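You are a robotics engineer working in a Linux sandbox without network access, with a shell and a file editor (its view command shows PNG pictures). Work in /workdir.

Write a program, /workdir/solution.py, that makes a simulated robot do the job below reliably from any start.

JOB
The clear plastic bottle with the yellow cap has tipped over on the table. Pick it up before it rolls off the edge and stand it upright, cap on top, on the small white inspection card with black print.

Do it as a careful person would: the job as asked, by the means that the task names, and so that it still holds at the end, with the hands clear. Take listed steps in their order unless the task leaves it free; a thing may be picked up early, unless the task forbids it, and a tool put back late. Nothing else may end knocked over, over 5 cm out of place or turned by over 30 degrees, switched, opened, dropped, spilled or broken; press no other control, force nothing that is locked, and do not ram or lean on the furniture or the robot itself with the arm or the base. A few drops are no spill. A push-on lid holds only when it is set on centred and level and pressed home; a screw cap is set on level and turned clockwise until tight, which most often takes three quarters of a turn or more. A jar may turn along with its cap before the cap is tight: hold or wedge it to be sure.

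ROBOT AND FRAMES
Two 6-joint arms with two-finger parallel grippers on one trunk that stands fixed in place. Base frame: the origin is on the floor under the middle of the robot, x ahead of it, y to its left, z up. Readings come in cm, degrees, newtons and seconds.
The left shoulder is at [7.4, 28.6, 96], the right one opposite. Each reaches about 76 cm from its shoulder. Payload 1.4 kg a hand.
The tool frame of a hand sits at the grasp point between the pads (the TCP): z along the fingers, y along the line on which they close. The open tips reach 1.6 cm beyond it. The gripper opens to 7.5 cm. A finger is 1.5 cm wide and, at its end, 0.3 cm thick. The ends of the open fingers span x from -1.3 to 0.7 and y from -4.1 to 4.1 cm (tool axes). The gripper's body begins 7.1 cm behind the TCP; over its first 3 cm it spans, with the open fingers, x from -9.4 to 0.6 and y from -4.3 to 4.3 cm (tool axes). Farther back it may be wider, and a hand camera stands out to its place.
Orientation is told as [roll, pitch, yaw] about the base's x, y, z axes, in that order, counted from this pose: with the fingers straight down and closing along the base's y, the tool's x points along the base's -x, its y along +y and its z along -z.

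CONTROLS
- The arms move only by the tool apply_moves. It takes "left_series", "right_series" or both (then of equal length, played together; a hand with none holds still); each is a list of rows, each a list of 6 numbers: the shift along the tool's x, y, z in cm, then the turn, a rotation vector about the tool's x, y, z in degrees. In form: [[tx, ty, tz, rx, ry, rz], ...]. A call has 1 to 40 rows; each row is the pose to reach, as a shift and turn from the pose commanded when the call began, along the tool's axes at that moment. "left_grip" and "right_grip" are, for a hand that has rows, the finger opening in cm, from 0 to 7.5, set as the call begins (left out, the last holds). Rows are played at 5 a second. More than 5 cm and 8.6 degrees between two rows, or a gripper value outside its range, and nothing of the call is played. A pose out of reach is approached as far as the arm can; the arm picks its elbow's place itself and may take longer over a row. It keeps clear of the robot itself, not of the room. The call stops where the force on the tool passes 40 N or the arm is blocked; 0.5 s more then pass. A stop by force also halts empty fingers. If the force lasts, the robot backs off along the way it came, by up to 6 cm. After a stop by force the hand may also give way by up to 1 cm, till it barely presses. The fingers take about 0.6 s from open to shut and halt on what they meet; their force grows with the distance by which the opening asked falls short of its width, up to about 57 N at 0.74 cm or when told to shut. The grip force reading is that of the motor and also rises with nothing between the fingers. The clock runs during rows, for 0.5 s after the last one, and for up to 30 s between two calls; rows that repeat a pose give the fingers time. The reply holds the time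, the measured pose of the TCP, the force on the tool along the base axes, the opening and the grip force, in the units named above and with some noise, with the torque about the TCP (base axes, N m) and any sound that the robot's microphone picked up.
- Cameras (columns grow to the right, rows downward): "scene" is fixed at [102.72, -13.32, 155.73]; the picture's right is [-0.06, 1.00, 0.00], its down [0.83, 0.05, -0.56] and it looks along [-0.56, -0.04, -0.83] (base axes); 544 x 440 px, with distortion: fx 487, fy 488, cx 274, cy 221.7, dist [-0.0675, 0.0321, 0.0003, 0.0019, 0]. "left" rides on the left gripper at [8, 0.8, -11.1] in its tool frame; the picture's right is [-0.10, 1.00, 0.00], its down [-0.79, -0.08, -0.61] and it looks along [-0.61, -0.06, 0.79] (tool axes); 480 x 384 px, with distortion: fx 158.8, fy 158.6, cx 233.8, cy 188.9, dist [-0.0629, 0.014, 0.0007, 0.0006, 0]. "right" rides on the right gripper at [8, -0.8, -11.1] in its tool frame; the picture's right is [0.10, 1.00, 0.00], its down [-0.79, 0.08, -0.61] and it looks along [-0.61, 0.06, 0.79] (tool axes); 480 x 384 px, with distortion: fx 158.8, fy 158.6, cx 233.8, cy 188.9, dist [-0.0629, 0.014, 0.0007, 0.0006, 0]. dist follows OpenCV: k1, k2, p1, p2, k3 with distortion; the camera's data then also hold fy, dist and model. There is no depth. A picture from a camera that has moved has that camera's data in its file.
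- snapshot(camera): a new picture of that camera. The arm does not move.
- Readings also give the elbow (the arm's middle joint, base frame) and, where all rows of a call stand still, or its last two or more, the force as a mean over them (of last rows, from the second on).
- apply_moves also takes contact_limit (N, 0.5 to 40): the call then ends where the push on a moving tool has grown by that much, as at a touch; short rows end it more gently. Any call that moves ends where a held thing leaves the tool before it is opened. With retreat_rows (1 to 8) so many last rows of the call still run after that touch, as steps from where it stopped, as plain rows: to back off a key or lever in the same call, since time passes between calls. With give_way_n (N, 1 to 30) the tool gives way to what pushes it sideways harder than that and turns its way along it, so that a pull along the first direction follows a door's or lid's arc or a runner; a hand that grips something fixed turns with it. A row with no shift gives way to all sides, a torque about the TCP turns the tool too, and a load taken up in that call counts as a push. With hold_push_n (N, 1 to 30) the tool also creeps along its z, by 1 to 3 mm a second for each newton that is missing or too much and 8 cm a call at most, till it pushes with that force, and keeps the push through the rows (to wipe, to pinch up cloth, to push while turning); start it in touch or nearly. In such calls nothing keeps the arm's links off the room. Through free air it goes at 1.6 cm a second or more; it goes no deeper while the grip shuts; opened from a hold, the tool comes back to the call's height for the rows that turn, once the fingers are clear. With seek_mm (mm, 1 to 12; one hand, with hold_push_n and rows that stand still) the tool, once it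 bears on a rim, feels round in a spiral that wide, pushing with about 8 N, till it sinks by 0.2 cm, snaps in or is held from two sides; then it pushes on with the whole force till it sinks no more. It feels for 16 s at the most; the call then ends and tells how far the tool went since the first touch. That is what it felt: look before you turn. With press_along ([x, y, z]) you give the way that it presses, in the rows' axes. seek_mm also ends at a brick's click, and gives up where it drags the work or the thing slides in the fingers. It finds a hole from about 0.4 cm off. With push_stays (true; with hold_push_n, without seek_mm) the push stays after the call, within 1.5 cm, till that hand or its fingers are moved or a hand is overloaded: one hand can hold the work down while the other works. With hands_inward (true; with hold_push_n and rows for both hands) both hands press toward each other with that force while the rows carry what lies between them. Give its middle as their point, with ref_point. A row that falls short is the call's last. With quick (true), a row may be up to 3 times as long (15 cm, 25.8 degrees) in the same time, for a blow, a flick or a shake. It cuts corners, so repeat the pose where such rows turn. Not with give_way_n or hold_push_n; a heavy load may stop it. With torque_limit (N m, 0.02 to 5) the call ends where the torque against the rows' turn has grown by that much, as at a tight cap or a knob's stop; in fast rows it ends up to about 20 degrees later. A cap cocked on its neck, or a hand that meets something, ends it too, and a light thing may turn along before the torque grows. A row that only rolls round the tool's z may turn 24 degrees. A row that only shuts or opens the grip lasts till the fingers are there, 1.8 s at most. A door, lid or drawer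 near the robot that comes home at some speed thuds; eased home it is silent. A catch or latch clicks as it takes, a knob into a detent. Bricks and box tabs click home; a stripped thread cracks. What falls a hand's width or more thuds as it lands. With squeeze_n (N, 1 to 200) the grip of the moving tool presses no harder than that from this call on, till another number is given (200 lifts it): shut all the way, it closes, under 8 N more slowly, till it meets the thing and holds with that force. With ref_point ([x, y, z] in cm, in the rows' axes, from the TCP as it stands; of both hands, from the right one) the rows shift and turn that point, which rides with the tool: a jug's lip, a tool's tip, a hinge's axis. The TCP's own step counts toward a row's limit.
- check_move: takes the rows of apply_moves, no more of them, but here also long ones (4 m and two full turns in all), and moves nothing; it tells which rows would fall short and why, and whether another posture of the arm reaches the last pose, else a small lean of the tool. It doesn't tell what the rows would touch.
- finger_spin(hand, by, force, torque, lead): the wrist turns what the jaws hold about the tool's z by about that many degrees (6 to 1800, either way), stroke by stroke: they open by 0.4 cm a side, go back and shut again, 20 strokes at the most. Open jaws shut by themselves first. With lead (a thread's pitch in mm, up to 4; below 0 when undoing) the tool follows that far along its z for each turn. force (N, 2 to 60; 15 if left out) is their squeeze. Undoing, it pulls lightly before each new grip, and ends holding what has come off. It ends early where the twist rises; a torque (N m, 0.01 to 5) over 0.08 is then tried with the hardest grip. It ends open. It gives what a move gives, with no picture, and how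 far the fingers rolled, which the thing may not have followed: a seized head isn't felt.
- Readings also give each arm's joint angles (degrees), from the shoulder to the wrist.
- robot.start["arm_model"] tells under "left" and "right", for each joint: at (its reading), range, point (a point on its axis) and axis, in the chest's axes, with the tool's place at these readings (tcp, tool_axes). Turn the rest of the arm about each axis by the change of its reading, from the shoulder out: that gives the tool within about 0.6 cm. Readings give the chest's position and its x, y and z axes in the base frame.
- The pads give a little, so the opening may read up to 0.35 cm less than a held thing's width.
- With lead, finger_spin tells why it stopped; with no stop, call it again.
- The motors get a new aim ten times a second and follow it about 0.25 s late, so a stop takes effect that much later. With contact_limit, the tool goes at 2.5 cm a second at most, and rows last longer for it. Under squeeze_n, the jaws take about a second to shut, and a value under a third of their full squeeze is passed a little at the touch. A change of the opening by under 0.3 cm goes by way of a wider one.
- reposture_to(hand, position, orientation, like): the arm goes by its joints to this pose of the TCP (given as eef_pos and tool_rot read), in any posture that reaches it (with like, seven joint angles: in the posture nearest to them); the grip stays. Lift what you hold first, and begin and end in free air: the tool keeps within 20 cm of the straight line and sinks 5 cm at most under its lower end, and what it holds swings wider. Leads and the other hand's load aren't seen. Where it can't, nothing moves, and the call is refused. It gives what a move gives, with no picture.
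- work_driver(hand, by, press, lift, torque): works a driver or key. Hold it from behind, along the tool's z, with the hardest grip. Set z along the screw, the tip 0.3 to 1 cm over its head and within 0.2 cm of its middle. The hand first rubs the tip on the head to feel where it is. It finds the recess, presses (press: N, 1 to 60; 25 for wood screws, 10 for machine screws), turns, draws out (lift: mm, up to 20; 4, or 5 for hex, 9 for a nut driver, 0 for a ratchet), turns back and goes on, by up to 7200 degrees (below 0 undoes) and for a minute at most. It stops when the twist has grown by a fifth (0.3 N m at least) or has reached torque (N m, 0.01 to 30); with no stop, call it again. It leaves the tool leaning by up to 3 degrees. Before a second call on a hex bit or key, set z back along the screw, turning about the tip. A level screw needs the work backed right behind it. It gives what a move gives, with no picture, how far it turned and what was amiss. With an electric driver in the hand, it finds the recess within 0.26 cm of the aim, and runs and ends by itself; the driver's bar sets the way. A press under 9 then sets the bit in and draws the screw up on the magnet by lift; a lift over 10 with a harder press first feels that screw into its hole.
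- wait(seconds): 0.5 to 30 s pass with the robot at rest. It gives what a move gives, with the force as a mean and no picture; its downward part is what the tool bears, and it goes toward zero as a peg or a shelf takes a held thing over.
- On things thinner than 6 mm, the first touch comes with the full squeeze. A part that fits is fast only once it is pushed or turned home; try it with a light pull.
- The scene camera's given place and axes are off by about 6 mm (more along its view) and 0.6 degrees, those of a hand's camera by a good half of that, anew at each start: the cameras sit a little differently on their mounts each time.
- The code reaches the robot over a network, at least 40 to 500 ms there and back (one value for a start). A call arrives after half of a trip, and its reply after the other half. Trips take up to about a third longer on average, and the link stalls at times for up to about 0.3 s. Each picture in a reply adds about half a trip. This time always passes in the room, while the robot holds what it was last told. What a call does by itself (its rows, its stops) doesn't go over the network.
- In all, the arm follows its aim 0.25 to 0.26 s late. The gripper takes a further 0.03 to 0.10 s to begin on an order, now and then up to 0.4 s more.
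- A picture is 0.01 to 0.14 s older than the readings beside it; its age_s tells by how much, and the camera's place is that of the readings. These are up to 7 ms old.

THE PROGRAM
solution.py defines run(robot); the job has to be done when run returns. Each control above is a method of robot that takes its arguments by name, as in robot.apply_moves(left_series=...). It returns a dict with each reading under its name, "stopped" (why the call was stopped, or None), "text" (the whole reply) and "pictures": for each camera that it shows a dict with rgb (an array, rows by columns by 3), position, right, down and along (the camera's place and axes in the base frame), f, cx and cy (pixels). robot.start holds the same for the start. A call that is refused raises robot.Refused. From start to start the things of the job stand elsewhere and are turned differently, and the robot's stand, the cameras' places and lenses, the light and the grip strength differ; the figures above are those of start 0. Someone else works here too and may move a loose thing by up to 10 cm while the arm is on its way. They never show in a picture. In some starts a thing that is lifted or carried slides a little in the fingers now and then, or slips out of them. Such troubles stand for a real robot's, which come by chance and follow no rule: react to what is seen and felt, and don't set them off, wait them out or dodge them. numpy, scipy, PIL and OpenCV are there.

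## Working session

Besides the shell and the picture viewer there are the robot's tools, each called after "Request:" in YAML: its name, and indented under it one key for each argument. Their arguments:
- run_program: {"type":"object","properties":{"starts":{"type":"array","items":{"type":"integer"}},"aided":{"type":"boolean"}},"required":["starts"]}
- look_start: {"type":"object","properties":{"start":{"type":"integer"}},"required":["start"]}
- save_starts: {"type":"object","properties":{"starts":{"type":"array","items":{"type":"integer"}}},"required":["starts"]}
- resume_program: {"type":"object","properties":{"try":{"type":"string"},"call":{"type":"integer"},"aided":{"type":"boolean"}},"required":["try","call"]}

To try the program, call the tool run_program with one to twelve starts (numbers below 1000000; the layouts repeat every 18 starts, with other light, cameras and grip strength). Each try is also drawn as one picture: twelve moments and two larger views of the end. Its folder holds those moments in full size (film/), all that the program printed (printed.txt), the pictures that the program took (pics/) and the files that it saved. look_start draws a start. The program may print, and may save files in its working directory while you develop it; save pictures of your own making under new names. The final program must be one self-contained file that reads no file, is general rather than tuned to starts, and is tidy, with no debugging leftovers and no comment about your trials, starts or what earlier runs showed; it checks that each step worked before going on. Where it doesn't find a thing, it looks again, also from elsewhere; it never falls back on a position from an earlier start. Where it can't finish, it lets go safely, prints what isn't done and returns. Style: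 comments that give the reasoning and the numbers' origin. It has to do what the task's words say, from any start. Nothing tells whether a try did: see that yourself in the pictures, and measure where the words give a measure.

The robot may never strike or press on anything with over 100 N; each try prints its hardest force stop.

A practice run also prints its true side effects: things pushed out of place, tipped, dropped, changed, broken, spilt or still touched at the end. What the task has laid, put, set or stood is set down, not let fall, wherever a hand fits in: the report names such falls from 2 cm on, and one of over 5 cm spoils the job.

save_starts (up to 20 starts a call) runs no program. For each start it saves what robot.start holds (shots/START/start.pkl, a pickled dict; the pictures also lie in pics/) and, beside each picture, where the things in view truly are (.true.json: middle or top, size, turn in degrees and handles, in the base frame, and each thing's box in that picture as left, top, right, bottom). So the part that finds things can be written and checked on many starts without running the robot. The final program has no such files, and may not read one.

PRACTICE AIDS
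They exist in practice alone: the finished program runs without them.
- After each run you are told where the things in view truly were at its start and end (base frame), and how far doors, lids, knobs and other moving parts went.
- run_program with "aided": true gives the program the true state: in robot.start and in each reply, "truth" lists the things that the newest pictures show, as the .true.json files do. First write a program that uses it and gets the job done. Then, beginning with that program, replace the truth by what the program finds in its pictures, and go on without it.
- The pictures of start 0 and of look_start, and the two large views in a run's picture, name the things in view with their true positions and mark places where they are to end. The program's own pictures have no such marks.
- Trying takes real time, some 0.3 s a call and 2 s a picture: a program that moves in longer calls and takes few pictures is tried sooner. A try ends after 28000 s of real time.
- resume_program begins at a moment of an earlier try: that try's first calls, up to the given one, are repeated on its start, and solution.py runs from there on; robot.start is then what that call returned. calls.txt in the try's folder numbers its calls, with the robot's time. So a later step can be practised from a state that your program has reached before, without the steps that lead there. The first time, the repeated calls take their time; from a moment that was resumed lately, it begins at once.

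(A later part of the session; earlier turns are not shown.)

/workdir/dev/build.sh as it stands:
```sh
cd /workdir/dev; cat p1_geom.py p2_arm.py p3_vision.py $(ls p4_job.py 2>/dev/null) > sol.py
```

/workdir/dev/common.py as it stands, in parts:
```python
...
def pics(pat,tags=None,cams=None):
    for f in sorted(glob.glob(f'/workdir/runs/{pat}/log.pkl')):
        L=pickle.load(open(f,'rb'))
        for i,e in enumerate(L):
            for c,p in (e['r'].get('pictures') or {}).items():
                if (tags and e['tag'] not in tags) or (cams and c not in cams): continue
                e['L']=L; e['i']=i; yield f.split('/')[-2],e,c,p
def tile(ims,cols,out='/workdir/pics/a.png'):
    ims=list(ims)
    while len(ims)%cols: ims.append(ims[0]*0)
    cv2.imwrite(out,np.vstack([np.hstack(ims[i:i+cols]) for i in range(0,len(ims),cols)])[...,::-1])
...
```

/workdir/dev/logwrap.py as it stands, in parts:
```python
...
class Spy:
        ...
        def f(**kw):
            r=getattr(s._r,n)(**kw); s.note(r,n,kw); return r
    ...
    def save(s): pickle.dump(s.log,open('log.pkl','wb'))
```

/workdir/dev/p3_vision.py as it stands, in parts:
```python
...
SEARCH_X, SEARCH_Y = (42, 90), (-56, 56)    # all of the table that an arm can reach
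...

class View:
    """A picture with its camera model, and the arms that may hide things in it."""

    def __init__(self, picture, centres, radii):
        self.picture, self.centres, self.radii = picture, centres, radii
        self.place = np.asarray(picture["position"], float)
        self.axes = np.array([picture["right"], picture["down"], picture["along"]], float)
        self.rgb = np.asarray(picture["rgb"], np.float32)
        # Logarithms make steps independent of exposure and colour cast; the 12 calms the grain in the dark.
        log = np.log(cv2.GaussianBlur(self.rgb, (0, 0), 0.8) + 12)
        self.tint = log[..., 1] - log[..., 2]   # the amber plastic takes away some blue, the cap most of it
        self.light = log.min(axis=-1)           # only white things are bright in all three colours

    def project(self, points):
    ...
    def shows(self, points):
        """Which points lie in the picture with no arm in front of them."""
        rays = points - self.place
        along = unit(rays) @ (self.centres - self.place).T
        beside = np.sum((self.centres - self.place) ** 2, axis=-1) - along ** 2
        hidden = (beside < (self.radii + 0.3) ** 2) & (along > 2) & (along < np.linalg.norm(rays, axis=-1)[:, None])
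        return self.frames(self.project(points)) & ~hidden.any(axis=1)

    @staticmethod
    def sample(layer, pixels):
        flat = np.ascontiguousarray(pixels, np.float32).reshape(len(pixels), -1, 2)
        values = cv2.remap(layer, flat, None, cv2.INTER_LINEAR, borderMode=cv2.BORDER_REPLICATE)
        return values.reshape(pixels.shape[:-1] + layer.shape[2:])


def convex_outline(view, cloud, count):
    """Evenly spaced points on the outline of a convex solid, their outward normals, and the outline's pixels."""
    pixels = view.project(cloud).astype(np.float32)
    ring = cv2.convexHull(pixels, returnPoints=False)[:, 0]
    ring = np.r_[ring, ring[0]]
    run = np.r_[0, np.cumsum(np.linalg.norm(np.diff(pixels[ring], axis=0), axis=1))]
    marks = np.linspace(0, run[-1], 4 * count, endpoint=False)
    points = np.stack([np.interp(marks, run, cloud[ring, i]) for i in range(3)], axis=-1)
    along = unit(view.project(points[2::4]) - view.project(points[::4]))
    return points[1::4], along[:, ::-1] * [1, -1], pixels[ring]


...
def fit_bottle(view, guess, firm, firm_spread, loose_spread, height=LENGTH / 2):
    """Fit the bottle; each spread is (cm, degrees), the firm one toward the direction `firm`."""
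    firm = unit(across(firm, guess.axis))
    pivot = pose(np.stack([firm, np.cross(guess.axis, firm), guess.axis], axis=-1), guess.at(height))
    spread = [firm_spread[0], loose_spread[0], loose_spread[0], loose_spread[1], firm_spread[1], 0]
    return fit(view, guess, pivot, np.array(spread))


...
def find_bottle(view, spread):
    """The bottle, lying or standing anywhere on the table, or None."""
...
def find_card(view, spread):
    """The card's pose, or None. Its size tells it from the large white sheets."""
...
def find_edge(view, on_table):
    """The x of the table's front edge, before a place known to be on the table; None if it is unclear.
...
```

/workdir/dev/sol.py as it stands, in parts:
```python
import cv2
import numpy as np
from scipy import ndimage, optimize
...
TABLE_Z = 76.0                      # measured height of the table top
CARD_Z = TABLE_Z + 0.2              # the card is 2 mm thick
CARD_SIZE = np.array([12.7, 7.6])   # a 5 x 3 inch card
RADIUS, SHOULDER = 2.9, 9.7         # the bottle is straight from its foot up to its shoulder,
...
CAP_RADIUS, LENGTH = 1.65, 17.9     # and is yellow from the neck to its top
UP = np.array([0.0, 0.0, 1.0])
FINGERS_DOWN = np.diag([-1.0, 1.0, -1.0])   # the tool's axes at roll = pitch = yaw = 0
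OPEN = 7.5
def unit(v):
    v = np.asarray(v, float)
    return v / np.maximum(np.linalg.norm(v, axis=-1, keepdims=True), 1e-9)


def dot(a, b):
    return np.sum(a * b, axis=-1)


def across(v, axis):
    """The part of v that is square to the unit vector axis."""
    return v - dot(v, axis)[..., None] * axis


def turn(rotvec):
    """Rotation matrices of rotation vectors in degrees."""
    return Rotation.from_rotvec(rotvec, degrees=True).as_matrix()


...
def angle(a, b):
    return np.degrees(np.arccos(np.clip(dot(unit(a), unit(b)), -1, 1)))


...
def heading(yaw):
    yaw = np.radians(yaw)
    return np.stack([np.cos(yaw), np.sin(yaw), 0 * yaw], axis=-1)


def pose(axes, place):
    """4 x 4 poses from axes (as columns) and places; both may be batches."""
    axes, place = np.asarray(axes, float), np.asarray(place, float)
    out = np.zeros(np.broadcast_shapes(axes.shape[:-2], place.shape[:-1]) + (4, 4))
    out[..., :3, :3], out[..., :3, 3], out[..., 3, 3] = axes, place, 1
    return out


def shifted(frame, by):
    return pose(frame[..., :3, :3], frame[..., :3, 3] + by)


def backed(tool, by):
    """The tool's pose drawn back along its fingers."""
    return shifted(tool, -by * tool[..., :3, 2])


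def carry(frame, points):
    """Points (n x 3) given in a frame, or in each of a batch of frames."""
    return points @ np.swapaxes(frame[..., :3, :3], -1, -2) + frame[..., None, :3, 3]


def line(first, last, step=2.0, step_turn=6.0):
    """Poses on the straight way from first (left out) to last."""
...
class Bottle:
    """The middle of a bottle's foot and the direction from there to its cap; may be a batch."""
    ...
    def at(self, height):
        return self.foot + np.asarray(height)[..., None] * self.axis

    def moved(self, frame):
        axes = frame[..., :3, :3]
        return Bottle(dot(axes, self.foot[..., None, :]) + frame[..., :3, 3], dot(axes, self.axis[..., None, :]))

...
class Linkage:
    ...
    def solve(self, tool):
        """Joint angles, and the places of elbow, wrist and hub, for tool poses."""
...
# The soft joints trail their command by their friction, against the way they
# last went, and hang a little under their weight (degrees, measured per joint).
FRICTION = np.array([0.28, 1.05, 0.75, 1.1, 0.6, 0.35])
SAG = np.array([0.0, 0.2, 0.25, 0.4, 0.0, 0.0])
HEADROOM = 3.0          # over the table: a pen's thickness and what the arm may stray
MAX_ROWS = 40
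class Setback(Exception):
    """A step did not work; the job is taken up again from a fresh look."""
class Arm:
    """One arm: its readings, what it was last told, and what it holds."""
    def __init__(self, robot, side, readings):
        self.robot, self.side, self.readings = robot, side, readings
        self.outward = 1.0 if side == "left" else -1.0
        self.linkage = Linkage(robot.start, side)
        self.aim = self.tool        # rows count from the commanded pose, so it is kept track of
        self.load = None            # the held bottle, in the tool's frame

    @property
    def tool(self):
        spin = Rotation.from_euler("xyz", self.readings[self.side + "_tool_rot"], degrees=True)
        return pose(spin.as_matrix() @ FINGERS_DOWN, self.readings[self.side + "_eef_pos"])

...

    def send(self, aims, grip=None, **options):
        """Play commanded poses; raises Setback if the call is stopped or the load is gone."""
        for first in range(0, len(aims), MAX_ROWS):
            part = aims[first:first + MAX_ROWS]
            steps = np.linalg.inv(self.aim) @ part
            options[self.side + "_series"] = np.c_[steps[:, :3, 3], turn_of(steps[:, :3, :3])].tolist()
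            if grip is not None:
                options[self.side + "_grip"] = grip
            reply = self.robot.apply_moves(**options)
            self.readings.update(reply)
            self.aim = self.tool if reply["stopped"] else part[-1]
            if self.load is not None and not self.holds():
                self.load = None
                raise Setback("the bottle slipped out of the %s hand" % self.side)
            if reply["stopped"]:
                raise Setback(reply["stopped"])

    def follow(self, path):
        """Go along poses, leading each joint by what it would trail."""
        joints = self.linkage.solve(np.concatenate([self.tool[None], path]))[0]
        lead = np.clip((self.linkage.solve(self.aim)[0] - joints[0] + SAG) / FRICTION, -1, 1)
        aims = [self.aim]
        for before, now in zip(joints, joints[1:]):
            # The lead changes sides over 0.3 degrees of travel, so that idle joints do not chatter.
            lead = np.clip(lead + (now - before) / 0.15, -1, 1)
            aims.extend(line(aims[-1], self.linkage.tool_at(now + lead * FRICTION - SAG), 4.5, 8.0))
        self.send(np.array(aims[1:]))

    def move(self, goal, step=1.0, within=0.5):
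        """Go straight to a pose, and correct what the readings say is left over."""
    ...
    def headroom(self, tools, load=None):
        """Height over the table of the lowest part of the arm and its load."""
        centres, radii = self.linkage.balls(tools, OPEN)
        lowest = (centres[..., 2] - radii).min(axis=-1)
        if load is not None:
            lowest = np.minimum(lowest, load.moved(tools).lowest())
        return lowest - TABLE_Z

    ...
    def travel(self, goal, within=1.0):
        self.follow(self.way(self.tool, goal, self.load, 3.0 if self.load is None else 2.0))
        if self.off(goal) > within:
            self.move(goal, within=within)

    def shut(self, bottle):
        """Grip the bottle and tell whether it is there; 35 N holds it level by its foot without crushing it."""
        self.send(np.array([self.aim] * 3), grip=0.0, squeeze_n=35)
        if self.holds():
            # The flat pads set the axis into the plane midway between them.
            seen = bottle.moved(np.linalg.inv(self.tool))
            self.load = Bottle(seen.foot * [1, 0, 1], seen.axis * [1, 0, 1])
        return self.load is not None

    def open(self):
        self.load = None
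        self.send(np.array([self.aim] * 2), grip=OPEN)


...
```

View /workdir/pics/a.png

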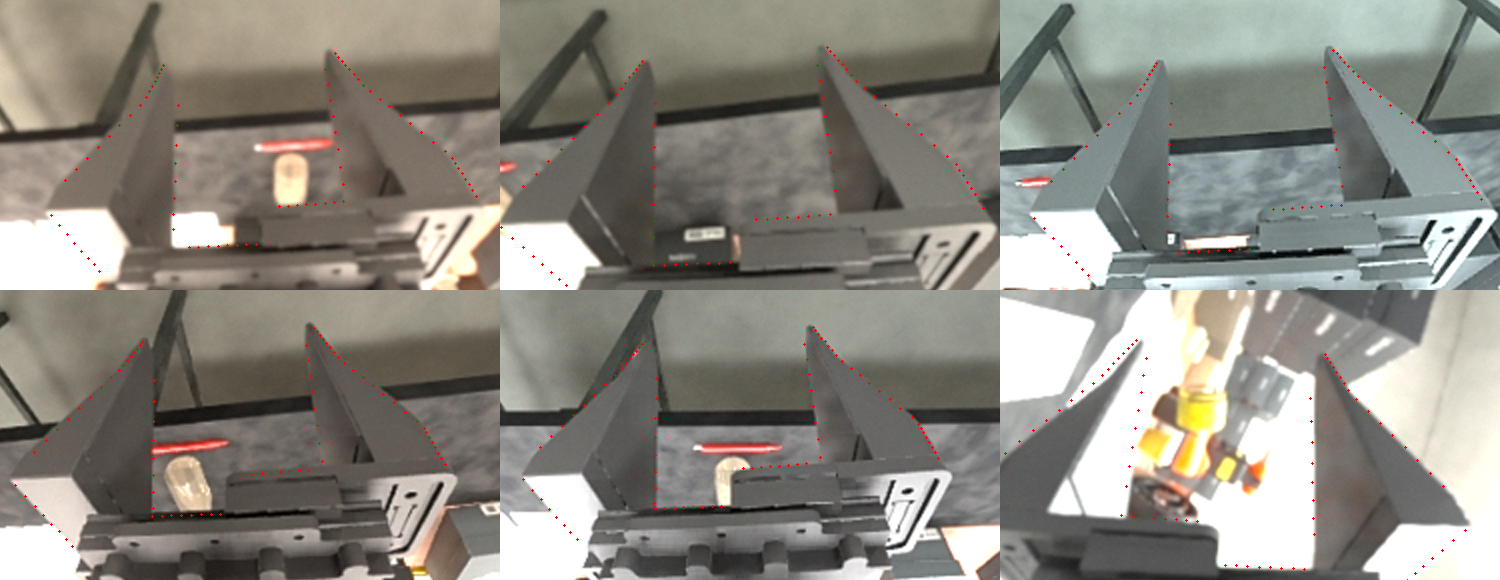

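```bash
cd /workdir/dev; python3 - <<'E'
s=open('p2_arm.py').read()
s=s.replace('''# last went, and hang a little under their weight (degrees, measured per joint).
FRICTION = np.array([0.28, 1.05, 0.75, 1.1, 0.6, 0.35])
SAG = np.array([0.0, 0.2, 0.25, 0.4, 0.0, 0.0])
''','''# last went, and hang lower with the bottle in the hand (degrees, measured per joint).
FRICTION = np.array([0.18, 0.9, 0.5, 0.47, 0.32, 0.26])
SAG_EMPTY = np.array([0.0, 0.05, 0.15, 0.0, 0.0, 0.0])
SAG_LOADED = np.array([0.0, 0.7, 0.45, 1.45, 0.0, 0.0])
''')
s=s.replace('''        lead = np.clip((self.linkage.solve(self.aim)[0] - joints[0] + SAG)''','''        sag = SAG_EMPTY if self.load is None else SAG_LOADED
        lead = np.clip((self.linkage.solve(self.aim)[0] - joints[0] + sag)''').replace("FRICTION - SAG)","FRICTION - sag)")
s=s.replace('''        self.load = None            # the held bottle, in the tool's frame
''','''        self.load = None            # the held bottle, in the tool's frame
        self.mount_votes = 0.0      # for each of MOUNT_SHIFTS, summed over the pictures so far
''')
s=s.replace('''    def send(self''','''    def held(self):
        return self.load.moved(self.tool)

    def take_as_held(self, bottle):
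        """Note where the bottle is in the hand; the flat pads keep its axis midway between them."""
        seen = bottle.moved(np.linalg.inv(self.tool))
        self.load = Bottle(seen.foot * [1, 0, 1], seen.axis * [1, 0, 1])

    def balls(self):
        return self.linkage.balls(self.tool, self.gap)

    def send(self''')
s=s.replace('''            # The flat pads set the axis into the plane midway between them.
            seen = bottle.moved(np.linalg.inv(self.tool))
            self.load = Bottle(seen.foot * [1, 0, 1], seen.axis * [1, 0, 1])
''','''            self.take_as_held(bottle)
''')
open('p2_arm.py','w').write(s)

s=open('p3_vision.py').read()
s=s.replace('''    @staticmethod
    def sample''','''    def behind(self, bottle):
        """The same view, in which the bottle hides things too: it bends what is seen through it."""
        view = copy.copy(self)
        view.centres = np.r_[self.centres, bottle.at(np.array([2.0, 4, 6, 8, 10, 13, 16]))]
        view.radii = np.r_[self.radii, [RADIUS] * 5, 2.2, 1.8]
        return view

    @staticmethod
    def sample''')
s=s.replace('''def convex_outline''','''def mount_votes(view, tool, outward):
    """How well the open fingers' edges match the picture for each of MOUNT_SHIFTS."""
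    lines = [np.array(corners) * [1, -outward, 1] for corners in FINGER_EDGES]
    starts, ends = (carry(tool, np.concatenate([corners[part] for corners in lines])) for part in np.s_[:-1, 1:])
    sides = np.repeat(ends - starts, 8, axis=0)
    points = np.repeat(starts, 8, axis=0) + np.tile(np.linspace(0.06, 0.94, 8), len(starts))[:, None] * sides
    u, v = unit(view.project(points + 0.01 * sides) - view.project(points)).T
    # Directions go by their doubled angle, so it is all one whether the finger or the background is darker.
    gx, gy = (cv2.Sobel(view.log, cv2.CV_32F, *order) / 4 for order in ((1, 0), (0, 1)))
    strength = (dot(gx, gx) + dot(gy, gy) + 0.15 ** 2) ** 0.85
    grain = np.dstack([(dot(gx, gx) - dot(gy, gy)) / strength, 2 * dot(gx, gy) / strength])
    pixels = view.project(points - (MOUNT_SHIFTS @ view.axes)[:, None])
    return dot(view.sample(grain, pixels), np.c_[v * v - u * u, -2 * u * v]).mean(axis=1)


def convex_outline''')
s=s.replace('''

class View''','''# A hand's camera sits up to a centimetre from its given place, as much as the fingers have to spare
# round the bottle. It is located by their edges, here of the open right hand in the tool's frame
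# (traced in its pictures; the left hand is the mirror image), among these shifts (right, down, along).
FINGER_EDGES = (((0.36, -4.09, 1.77), (1.06, -4.36, -2.04), (0.39, -6.23, -4.95), (0.47, -6.15, -6.53)),
                ((-0.31, -3.74, 1.87), (-4.07, -3.85, -3.09)), ((0.49, -2.6, -6.32), (0.41, -0.56, -6.3)),
                ((-0.54, -0.07, -6.9), (-0.27, 2.12, -7.03)), ((0.21, 3.15, -0.51), (-7.22, 4.7, -3.07)),
                ((-0.02, 4.42, 2.49), (1.45, 3.88, -2.28), (-0.05, 6.82, -4.82)),
                ((0.61, 6.3, -6.23), (-4.33, 6.49, -6.06)))
MOUNT_SHIFTS = np.mgrid[-1:1.01:0.1, -1:1.01:0.1, -2:2.01:0.2].reshape(3, -1).T


class View''',1)
s=s.replace("        log = np.log(cv2.G","        self.log = np.log(cv2.G").replace("log[..., 1] - log[..., 2]   #","self.log[..., 1] - self.log[..., 2]   #").replace("= log.min(axis=-1)           #","= self.log.min(axis=-1)                #")
s+='''

def find_clutter(view, edge):
    """Places on the table's front strip where something other than its bare top shows."""
    grid = np.mgrid[edge + 2:edge + STRIP, slice(*SEARCH_Y)].reshape(2, -1).T
    places = np.c_[grid, np.full(len(grid), TABLE_Z)]
    places = places[view.shows(places)]
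    if not len(places):
        return places
    colour = view.sample(view.log, view.project(places))
    return places[(colour - np.median(colour, axis=0)).max(axis=1) > 0.6]    # the mottling stays under 0.4
'''
open('p3_vision.py','w').write(s)
s=open('p1_geom.py').read()
s=s.replace("import cv2\n","import copy\n\nimport cv2\n",1).replace("CARD_Z =","STRIP = 25.0                        # depth of its free front strip; papers and boxes lie behind\nCARD_Z =",1)
open('p1_geom.py','w').write(s)
E
cat > p4_job.py <<'E'


# ---------------------------------------------------------------------------
# Choosing grips and poses
# ---------------------------------------------------------------------------
FOOT_GRIP = 3.0     # above the foot: within reach, and leaves room for the other hand
BODY_GRIP = 7.8     # 2 cm clear of fingers at the foot, and still on the straight part
# With the bottle upright the fingers then point 25 degrees down: the hand's
# camera stays 3 cm above the table and the arm loses little of its reach.
STAND_SLANT = 115.0
LOOK_BACK = 10.0    # from this far behind its grip a hand's camera sees the whole bottle


def combinations(*choices):
    """Every combination of the choices, as one flat array for each."""
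    return [grid.ravel() for grid in np.meshgrid(*(np.asarray(c, float) for c in choices), indexing="ij")]


def round_axis(axis, side, degrees):
    """The direction `side`, turned about `axis`."""
    return dot(turn(np.asarray(degrees)[..., None] * axis), np.asarray(side)[..., None, :])


def is_upright(bottle):
    return bottle.axis[2] > 0.7


def on_table(bottle):
    """The bottle as it must rest on the table, without a camera's errors in height and tilt."""
    if is_upright(bottle):
        return Bottle([*bottle.foot[:2], TABLE_Z], UP)
    return Bottle([*bottle.foot[:2], TABLE_Z + RADIUS], across(bottle.axis, UP))


def tool_for(load, bottle, side):
    """The tool's pose that brings its load to `bottle`, with the hand toward `side`."""
    return bottle.grip(0.0, 90.0, side) @ np.linalg.inv(load.grip(0.0, 90.0, -UP))


def stand_pose(arm, card, load=None):
    """The tool's pose that stands the bottle on the middle of the card, or None if there is none."""
    bottle = Bottle(card[:3, 3], card[:3, 2])
    if load is None:
        load = bottle.moved(np.linalg.inv(bottle.grip(BODY_GRIP, STAND_SLANT, heading(0.0))))
    turns = np.array([0.0, -10, 10, -20, 20])
    tools = tool_for(load, bottle, round_axis(UP, arm.linkage.swivel - bottle.foot, turns))
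    room = arm.headroom(shifted(tools, (CARD_Z - card[2, 3]) * UP))
    good = np.flatnonzero((arm.linkage.slack(tools) > 0) & (room > 1.0))
    return tools[good[0]] if len(good) else None


def pick_pose(arm, bottle, height, slant, lean):
    """A lying bottle is gripped from above, a standing one from the shoulder's side; `lean` turns about its axis."""
    side = arm.linkage.swivel - bottle.foot if is_upright(bottle) else UP
    tools = bottle.grip(height, slant, round_axis(bottle.axis, side, lean))
    # A leaning hand grips less deeply, to keep its lower finger off the table.
    return shifted(tools, (0.03 * np.maximum(np.abs(lean) - 8, 0))[..., None] * across(UP, bottle.axis))


def look_pose(grip):
    """Behind and above a grip, so that the camera sees over the bottle's foot to the cap."""
    return shifted(backed(grip, LOOK_BACK), 6.0 * UP)


def best_pick(arm, bottle, edge, heights, slants, liked_slant):
    """(cost, (height, slant, lean)) of the best grip among the choices; the cost is infinite if none will do."""
    height, slant, lean = combinations(heights, slants, range(-28, 29, 4))
    tools = pick_pose(arm, on_table(bottle), height, slant, lean)
    slack = np.minimum(arm.linkage.slack(tools), arm.linkage.slack(look_pose(tools)))
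    centres, radii = arm.linkage.balls(tools, OPEN)
    room = np.hypot(np.maximum(edge - centres[..., 0], 0), np.maximum(centres[..., 2] - TABLE_Z, 0)) - radii
    # The fingers are guided by eye and may come close; parts far from them stray more.
    fingers, others = room[:, radii < 1].min(axis=1), room[:, radii >= 1].min(axis=1)
    cost = (abs(slant - liked_slant) / 15 + (lean / 12) ** 2
            + np.maximum(15 - slack, 0) / 8 + np.maximum(2.5 - others, 0))
    cost[(slack < 2) | (fingers < 0.1) | (others < 1.0)] = np.inf
    best = cost.argmin()
    return cost[best], (height[best], slant[best], lean[best])


def plan_pick(arms, bottle, card, edge):
    """(cost, arm, grip): a grip that can stand the bottle up, else one to hand it over, else one to shift it."""
    stands = [stand_pose(arm, card) is not None for arm in arms]
    plans = []
    for arm, itself, other in zip(arms, stands, stands[::-1]):
        kinds = [(40, [FOOT_GRIP, 5.5, BODY_GRIP], np.r_[-155:-20:10, 25:160:10], 60)]
        if other and not is_upright(bottle):
            kinds.append((10, [FOOT_GRIP], range(24, 82, 3), 51))
        if itself:
            kinds.append((0, [BODY_GRIP], [STAND_SLANT - 5, STAND_SLANT], STAND_SLANT))
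        for extra, *choices in kinds:
            cost, grip = best_pick(arm, bottle, edge, *choices)
            plans.append((cost + extra, arm, grip))
    return min(plans, key=lambda plan: plan[0])


def room_between(first, second):
    return (cdist(first[0], second[0]) - first[1][:, None] - second[1]).min()


def plan_handover(giver, taker, edge):
    """(the giver's pose, the side from which the taker grips), or None.

    The bottle points slantwise to the taker's side, low over the table and well
    inside its edge, so that a slip is a short fall. The giver holds it from
    above; the taker comes from the robot's side, a quarter turn round the
    bottle, where the two hands are farthest apart.
    """
    x, y, z, yaw, rise, lean, apart = combinations(
        edge + np.arange(1, 11.1, 2), [-6, -2, 2, 6], [83, 84.5, 86], [45, 55, 65], [10, 20, 30], [-12, 0, 12], [70, 85])
    way = giver.outward
    axis = unit(heading(-way * yaw) + np.tan(np.radians(rise))[:, None] * UP)
    bottles = Bottle(np.c_[x, way * y, z], axis)
    sides = round_axis(axis, UP, way * (lean + apart))
    gives = tool_for(giver.load, bottles, round_axis(axis, UP, way * lean))
    takes = bottles.grip(BODY_GRIP, STAND_SLANT, sides)
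    slack = np.min([giver.linkage.slack(gives), giver.linkage.slack(backed(gives, LOOK_BACK)),
                    taker.linkage.slack(takes), taker.linkage.slack(backed(takes, LOOK_BACK))], axis=0)
    room = np.minimum(giver.headroom(gives, giver.load), taker.headroom(takes))
    cost = (0.6 * (edge + 11 - x) + 0.8 * bottles.at(BODY_GRIP)[:, 2] + yaw / 20 - apart / 15
            + np.maximum(25 - slack, 0) / 4)
    cost[(slack < 12) | (room < HEADROOM) | (bottles.at(LENGTH)[:, 0] > edge + STRIP - 2)] = np.inf
    for i in np.argsort(cost)[:np.isfinite(cost).sum()]:
        if room_between(giver.linkage.balls(gives[i], OPEN), taker.linkage.balls(takes[i], OPEN)) > 1.0:
            return gives[i], sides[i]
    return None


# ---------------------------------------------------------------------------
# The job
# ---------------------------------------------------------------------------
SCENE_SPREAD, HAND_SPREAD = (0.7, 1.5), (1.5, 4.0)    # cm and degrees by which a camera misplaces the table
MAX_SETBACKS = 8
MAX_STEPS = 30


class Job:
    def __init__(self, robot):
        self.robot = robot
        readings = dict(robot.start)
        self.arms = [Arm(robot, side, readings) for side in ("left", "right")]
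        self.card = self.edge = self.clutter = None
        self.edge_seen = False
        self.first_views = {name: self.view_of(name, picture) for name, picture in robot.start["pictures"].items()}

    def other(self, arm):
        return self.arms[1 - self.arms.index(arm)]

    def holder(self):
        return next((arm for arm in self.arms if arm.load is not None), None)

    # ----- looking -----
    def view_of(self, camera, picture):
        view = View(picture, *(np.concatenate(part) for part in zip(*(arm.balls() for arm in self.arms))))
        for arm in self.arms:
            if arm.side == camera:
                if arm.gap > OPEN - 0.2:
                    arm.mount_votes += mount_votes(view, arm.tool, arm.outward)
                if np.ndim(arm.mount_votes):
                    view.place = view.place + MOUNT_SHIFTS[arm.mount_votes.argmax()] @ view.axes
        return view

    def look(self, camera):
        return self.view_of(camera, self.robot.snapshot(camera=camera)["pictures"][camera])

    def overviews(self):
        """Views of the table: the fixed camera's, then for as long as needed the free hands' from several places."""
        yield self.first_views.pop("scene", None) or self.look("scene"), SCENE_SPREAD
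        for place in ([54, 18, 100], [52, 36, 104], [50, 4, 106]):
            for arm in self.arms:
                if arm.load is None and (self.holder() is None or place[1] > 10):
                    self.send_free(arm, pose(turn([0, -35, 0]) @ FINGERS_DOWN, np.multiply(place, [1, arm.outward, 1])))
                    yield self.look(arm.side), HAND_SPREAD

    def survey(self):
        """Find the bottle, the card and the table's edge."""
        bottle = card = None
        for view, spread in self.overviews():
            bottle = bottle or find_bottle(view, spread)
            if bottle is not None:
                view = view.behind(bottle)
            if card is None:
                card = find_card(view, spread)
            if card is not None and not self.edge_seen:
                # With no edge in sight, the table is only known to reach as far as the card does.
                seen = find_edge(view, card[0, 3] - 3)
                self.edge_seen, self.edge = seen is not None, card[0, 3] - 7 if seen is None else seen
            if bottle is not None and card is not None:
                if not self.edge_seen:
                    self.edge = min(self.edge, bottle.foot[0] - 4)
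                self.card, self.clutter = card, find_clutter(view, self.edge)
                return bottle
        raise Setback("the %s is not to be seen" % ("bottle" if bottle is None else "card"))

    def find_card_again(self):
        for view, spread in self.overviews():
            card = find_card(view.behind(self.holder().held()), spread)
            if card is not None:
                self.card = card
                return
        raise Setback("the card is not to be seen")

    @staticmethod
    def see_load(arm, view, firm_spread):
        """The bottle that `arm` holds, or None. It can slide and swivel between the pads, but not toward them."""
        height = -dot(arm.load.foot, arm.load.axis)
        fits = []
        for loose_spread in ((0.8, 5.0), (1.5, 12.0), (3.0, 20.0)):
            fits.append(fit_bottle(view, arm.held(), arm.tool[:3, 1], firm_spread, loose_spread, height))
            if fits[-1][1] > 0.7:
                break
        bottle, share = max(fits, key=lambda found: found[1])
        return bottle if share > 0.5 else None

    # ----- getting out of the way -----
    def send_free(self, arm, goal):
        """Send an empty hand somewhere, after the other one has made way if need be."""
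        other = self.other(arm)
        room = min(room_between(arm.linkage.balls(tool, OPEN), other.balls()) for tool in arm.way(arm.tool, goal))
        if room < 6 and other.load is None:
            self.park(other)
        arm.travel(goal)

    @staticmethod
    def park(arm):
        """Draw an empty hand back to its own side, off the table."""
        arm.travel(pose(turn([0, -25, 0]) @ FINGERS_DOWN, [40, 30 * arm.outward, 101]), within=3.0)

    def clear_away(self):
        """Open the empty hands, draw them back along their fingers and park them."""
        for arm in self.arms:
            if arm.load is None:
                if arm.gap < OPEN - 0.2:
                    arm.open()
                if arm.tool[0, 3] > 50:
                    arm.follow(line(arm.tool, backed(arm.tool, 7.0), 1.5))
                self.park(arm)

    # ----- the steps -----
    def pick(self, bottle):
        """Grip the bottle where it rests, with two looks through the hand's camera on the way, and lift it."""
        cost, arm, grip = plan_pick(self.arms, bottle, self.card, self.edge if self.edge_seen else 0.0)
        if not np.isfinite(cost):
            raise Setback("the bottle lies where no hand can grip it")
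        self.send_free(arm, look_pose(pick_pose(arm, on_table(bottle), *grip)))
        firm = heading(0.0) if is_upright(bottle) else UP
        bottle, share = fit_bottle(self.look(arm.side), on_table(bottle), firm, (1.2, 3.5), (1.7, 5.0), grip[0])
        if share < 0.65:
            raise Setback("the bottle is no longer where it was seen")
        arm.move(shifted(backed(pick_pose(arm, bottle, *grip), 5.5), 1.5 * across(UP, bottle.axis)), 1.5, 0.8)
        bottle, share = fit_bottle(self.look(arm.side), bottle, firm, (0.5, 1.5), (0.7, 2.5), grip[0])
        if share < 0.6:
            raise Setback("the bottle is no longer before the fingers")
        arm.move(pick_pose(arm, bottle, *grip))
        if not arm.shut(bottle):
            raise Setback("the fingers missed the bottle")
        arm.follow(line(arm.tool, shifted(arm.tool, HEADROOM * UP), 1.0))

    def hand_over(self, giver, plan):
        """Pass the bottle to the other hand, which finds it with its own camera."""
        taker = self.other(giver)
        for _ in range(3):
            offer, side = plan
            giver.travel(offer)
            taker.travel(shifted(backed(giver.held().grip(BODY_GRIP, STAND_SLANT, side), LOOK_BACK), UP))
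            bottle = self.see_load(giver, self.look(taker.side), (1.0, 4.0))
            if bottle is None:
                raise Setback("the %s hand does not see the bottle it is offered" % taker.side)
            take = bottle.grip(BODY_GRIP, STAND_SLANT, side)
            if taker.headroom(take) > 1.0 and taker.linkage.slack(take) > 0:
                break
            giver.take_as_held(bottle)      # it has sunk in the fingers: offer it anew
            plan = plan_handover(giver, taker, self.edge) or plan
        else:
            raise Setback("the bottle cannot be brought within the %s hand's reach" % taker.side)
        taker.move(backed(take, 5.5), 1.5)
        bottle, share = fit_bottle(self.look(taker.side), bottle, giver.tool[:3, 1], (0.5, 2.0), (0.7, 4.0), BODY_GRIP)
        if share < 0.5:
            raise Setback("the offered bottle is no longer before the fingers")
        taker.move(bottle.grip(BODY_GRIP, STAND_SLANT, side))
        if not taker.shut(bottle):
            raise Setback("the %s hand missed the offered bottle" % taker.side)
        giver.open()
        self.clear_away()

    @staticmethod
    def touch_down(arm, goal):
        """Lower the bottle until the hand stays behind its command, which shows that the table bears it."""
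        for deeper in (0.3, 0.9, 1.5, 2.1, 2.7):
            arm.follow(line(arm.tool, shifted(goal, -deeper * UP), 0.35, 1.0))
            if arm.tool[2, 3] - (goal[2, 3] - deeper) > 0.55:
                return
        raise Setback("the table was not felt under the bottle")

    def aim_at_card(self, arm, spread):
        """See bottle and card in one picture, so that the arm's errors cancel; the pose that joins them, or None."""
        view = self.look(arm.side)
        bottle = self.see_load(arm, view, (0.3, 1.5))
        if bottle is None:
            raise Setback("the bottle is not to be seen in the %s hand" % arm.side)
        arm.load = bottle.moved(np.linalg.inv(arm.tool))
        card, share = fit(view.behind(bottle), self.card, pose(np.eye(3), arm.tool[:3, 3]), np.array(spread))
        if share < 0.75:
            return None
        self.card = card
        return stand_pose(arm, card, arm.load)

    def stand(self, arm):
        """Stand the held bottle on the card, let go and draw back; tells whether it is seen to stand there."""
        # Stopping a little short shows more of the card, as far as the bottle stays over the table.
        short = np.clip(self.card[0, 3] - self.edge - 6, 0, 3.5)
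        goal = stand_pose(arm, self.card, arm.load)
        arm.travel(shifted(goal, HEADROOM * UP - short * unit(across(goal[:3, 2], UP))))
        goal = self.aim_at_card(arm, (1.5, 1.5, 0.8, 3.0, 3.0, 3.0))
        if goal is not None:
            arm.move(shifted(goal, 1.5 * UP), 0.7)
            goal = self.aim_at_card(arm, (0.4, 0.4, 0.4, 1.0, 1.0, 1.0))
        if goal is None:
            self.find_card_again()
            raise Setback("the card is no longer where it was seen")
        self.touch_down(arm, goal)
        bottle = self.let_go(arm)
        view = self.look(arm.side)
        bottle, bottle_share = fit_bottle(view, bottle, arm.tool[:3, 1], (1.0, 3.0), (1.0, 3.0))
        card, card_share = fit(view.behind(bottle), self.card, self.card, np.array([1.0, 1.0, 0.5, 1.5, 1.5, 4.0]))
        return bottle_share > 0.6 and card_share > 0.65 and stands_on(bottle, card)

    def let_go(self, arm):
        """Open, and draw back with the bottle midway between the fingers, as it may settle to one side."""
        bottle, height = arm.held(), -dot(arm.load.foot, arm.load.axis)
        arm.open()
        seen, share = fit_bottle(self.look(arm.side), bottle, arm.tool[:3, 1], (0.5, 3.0), (0.6, 3.0), height)
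        start = arm.tool
        if share > 0.6:
            bottle = seen
            start = shifted(start, np.clip(dot(seen.at(height) - start[:3, 3], start[:3, 1]), -0.8, 0.8) * start[:3, 1])
        clear = backed(start, 5.0)
        arm.follow(np.concatenate([line(arm.tool, start, 0.3), line(start, clear, 0.8),
                                   line(clear, backed(start, LOOK_BACK + 2))]))
        return bottle

    def put_down(self, arm):
        """Put the bottle on a bare part of the strip, where and how it is best picked up again."""
        x, y, yaw, lean = combinations(self.edge + np.array([9, 12, 15]), range(-24, 25, 4), range(-180, 180, 15),
                                       [0, -12, 12])
        bottles = Bottle(np.c_[x, y, np.full(len(x), TABLE_Z + RADIUS)] - LENGTH / 2 * heading(yaw), heading(yaw))
        tools = tool_for(arm.load, bottles, round_axis(bottles.axis, UP, lean))
        spine = np.stack([bottles.at(height) for height in np.linspace(1, LENGTH, 6)], axis=1)
        good = np.flatnonzero((arm.linkage.slack(tools) > 5) & (arm.headroom(tools) > 0.1)
                              & (spine[..., 0].min(axis=1) > self.edge + 5) & (spine[..., 0].max(axis=1) < self.edge + STRIP))
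        # Lying along the edge it could roll off, lying across it cannot.
        cost = np.array([plan_pick(self.arms, bottles[i], self.card, 0.0)[0] + abs(lean[i]) / 12
                         + 2 * abs(bottles.axis[i, 1]) + abs(yaw[i]) / 45
                         + 2 * (5 - cdist(spine[i, :, :2], self.clutter[:, :2]).min(initial=5)) for i in good])
        if len(good):
            goal = tools[good[cost.argmin()]]
        else:
            goal = shifted(arm.tool, -arm.headroom(arm.tool, arm.load) * UP)
        arm.travel(shifted(goal, 2.0 * UP))
        self.touch_down(arm, goal)
        self.let_go(arm)
        self.park(arm)

    def step(self):
        """Do what comes next in the present state; tells whether the job is done."""
        arm = self.holder()
        if arm is None:
            bottle = self.survey()
            if stands_on(bottle, self.card):
                return True
            self.pick(bottle)
        elif stand_pose(arm, self.card, arm.load) is not None:
            return self.stand(arm)
        else:
            taker = self.other(arm)
            plan = stand_pose(taker, self.card) is not None and plan_handover(arm, taker, self.edge)
            if plan:
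                self.hand_over(arm, plan)
            else:
                self.put_down(arm)
        return False

    def work(self):
        setbacks, tidy = 0, True
        for _ in range(MAX_STEPS):
            try:
                if not tidy:
                    tidy = True
                    self.clear_away()
                if self.step():
                    return True
            except (Setback, self.robot.Refused) as trouble:
                print("Setback: %s." % trouble)
                setbacks, tidy = setbacks + 1, False
                if setbacks >= MAX_SETBACKS:
                    break
        return False

    def finish(self):
        """Leave nothing in the hands and the hands clear of everything."""
        try:
            self.clear_away()
            if self.holder() is not None:
                self.put_down(self.holder())
        except (Setback, self.robot.Refused) as trouble:
            print("The hands could not be cleared away: %s." % trouble)


def stands_on(bottle, card):
    """Upright, with the flat of its foot (2.2 cm in radius) on the card, to within 0.4 cm."""
    foot = carry(np.linalg.inv(card), bottle.foot[None])[0]
    return bool(angle(bottle.axis, card[:3, 2]) < 12 and np.all(abs(foot[:2]) < CARD_SIZE / 2 - 1.8))


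def run(robot):
    job = Job(robot)
    done = job.work()
    job.finish()
    print("The bottle stands on the card." if done else "Not done: the bottle does not stand on the card.")
E
cat > devtail.py <<'E'

_run=run; _fit=fit; FITS=[]
def fit(view,guess,pivot,spread):
    t,s=_fit(view,guess,pivot,spread); st=[f.name for f in traceback.extract_stack()][-5:-1]
    FITS.append(dict(i=len(SPY.log)-1,share=s,stack=st,place=view.place,thing=(t.foot,t.axis) if isinstance(t,Bottle) else t,guess=(guess.foot,guess.axis) if isinstance(t,Bottle) else guess))
    return t,s
def run(robot):
    global SPY
    SPY=Spy(robot); FITS.clear()
    try: _run(SPY)
    finally: SPY.save(); pickle.dump(FITS,open('fits.pkl','wb'))
E
cat >> build.sh <<'E'
if [ "$1" = final ]; then cp sol.py ../solution.py; else cat sol.py logwrap.py devtail.py $2 > ../solution.py; fi
E
sh build.sh; cat > ev3.py <<'E'
from common import *; import sol as S,time
class Rb: pass
for s in range(18):
    d,t=load(s); rb=Rb(); rb.start=d; t0=time.time(); J=S.Job(rb); b=J.survey(); t1=time.time()
    c,arm,g=S.plan_pick(J.arms,b,J.card,J.edge); G=S.pick_pose(arm,S.on_table(b),*g); arm.load=S.on_table(b).moved(np.linalg.inv(G))
    o=J.other(arm); p=S.plan_handover(arm,o,J.edge); t2=time.time()
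    if p is None: print(s,c,arm.side,g,None); continue
    B=arm.load.moved(p[0]); T=B.grip(7.8,115.,p[1]); o.load=B.moved(np.linalg.inv(T)); P=S.stand_pose(o,J.card,o.load)
    w1=arm.way(G,p[0],arm.load); w2=o.way(o.tool,S.backed(T,10)); w3=o.way(T,P,o.load)
    print(s,round(J.edge,1),len(J.clutter),arm.side[0],np.r_[c,g,arm.linkage.slack(G)],'foot',B.foot,np.degrees([np.arctan2(B.axis[1],B.axis[0]),np.arcsin(B.axis[2]),np.arccos(p[1][2])]),
      'slack',np.r_[arm.linkage.slack(p[0]),o.linkage.slack(T),arm.linkage.slack(w1).min(),o.linkage.slack(w2).min(),o.linkage.slack(w3).min()].round(),'room',np.r_[S.room_between(arm.linkage.balls(p[0],7.5),o.linkage.balls(T,7.5)),min(S.room_between(arm.linkage.balls(p[0],7.5),o.linkage.balls(x,7.5)) for x in w2)],np.r_[t1-t0,t2-t1])
E
OMP_NUM_THREADS=1 python3 ev3.py
```

```text
0 57.1 117 l [12.3  3.  24.  -4.  13.3] foot [68.1 -2.  86. ] [-65.   10.   95.1] slack [28. 30. 14. 14. 30.] room [4. 8.] [1.2 0. ]
1 57.3 118 l [10.  3. 51.  0. 38.] foot [66.3  2.  83. ] [-65.   20.   89.5] slack [32. 39. 32. 11. 39.] room [3.2 4.9] [1.2 0. ]
2 58.3 112 l [11.5  3.  30.  -4.  18.8] foot [67.3  6.  84.5] [-65.   10.   83.4] slack [29. 30. 18.  9. 30.] room [3.9 7.9] [1.1 0. ]
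3 52.7 114 l [10.   3.  51.   0.  62.7] foot [63.7  6.  83. ] [-55.  20.  68.] slack [29. 25. 29. 13. 25.] room [3.2 6.2] [0.9 0. ]
4 58.4 118 l [11.2  3.  33.   0.  14.8] foot [67.4  6.  84.5] [-65.   10.   83.4] slack [22. 30. 13. 13. 30.] room [3.9 7.7] [1.1 0. ]
5 50.3 120 l [10.3  3.  48.  -4.  18.2] foot [61.3  6.  83. ] [-55.   10.   71.7] slack [32. 40. 13. 14. 40.] room [3.3 6.5] [1.2 0. ]
6 51.4 116 l [10.7  3.  42.  -4.  23.2] foot [62.4  2.  83. ] [-55.   10.   71.7] slack [31. 38. 20.  9. 38.] room [3.6 7.1] [1. 0.]
7 56.2 117 l [10.4  3.  45.   0.  18.4] foot [67.2  2.  83. ] [-65.   20.   89.5] slack [35. 36. 14.  6. 36.] room [3.4 6. ] [1.1 0. ]
8 57.2 111 l [10.4  3.  45.   0.  18.3] foot [68.2  2.  83. ] [-65.   20.   89.5] slack [28. 28. 14.  9. 28.] room [3.4 6.8] [1.4 0. ]
9 60.4 114 l [10.1  3.  51.  -4.  16.6] foot [67.4  6.  83. ] [-65.   20.   89.5] slack [34. 28. 10. 11. 28.] room [3.2 5.3] [1.1 0. ]
10 57.6 100 l [10.   3.  51.   0.  30.4] foot [66.6  2.  83. ] [-65.   20.   89.5] slack [30. 39. 27. 12. 39.] room [3.2 5.2] [1.1 0. ]
11 55.7 123 l [10.   3.  51.   0.  51.8] foot [66.7  2.  83. ] [-65.   20.   89.5] slack [28. 38. 28.  4. 22.] room [3.2 4.2] [1.1 0. ]
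12 55.9 117 l [10.7  3.  42.  -4.  16. ] foot [62.9  2.  83. ] [-55.   10.   71.7] slack [27. 35. 12. 13. 35.] room [3.6 6.7] [1.2 0. ]
13 57.7 122 l [10.9  3.  39.  -4.  20.9] foot [68.7  2.  84.5] [-65.   20.   89.5] slack [32. 25. 18. 13. 25.] room [3.7 7.3] [1.2 0. ]
14 55.6 139 l [10.  3. 51.  0. 42.] foot [66.6  6.  83. ] [-65.   20.   89.5] slack [38. 34. 38. 11. 34.] room [3.2 5.3] [1. 0.]
15 56.7 124 l [10.6  3.  42.   0.  14.8] foot [67.7  6.  84.5] [-65.   10.   80.5] slack [26. 27. 10. 13. 27.] room [3.  5.6] [1.1 0. ]
16 52.4 117 l [10.   3.  51.   0.  66.6] foot [63.4  6.  83. ] [-55.   20.   89.5] slack [59. 29. 59. 12. 29.] room [3.2 4. ] [1. 0.]
17 56.3 119 l [10.   3.  51.   0.  33.8] foot [67.3  6.  83. ] [-65.   20.   89.5] slack [34. 29. 31.  6. 29.] room [3.2 5.6] [1.1 0. ]
```

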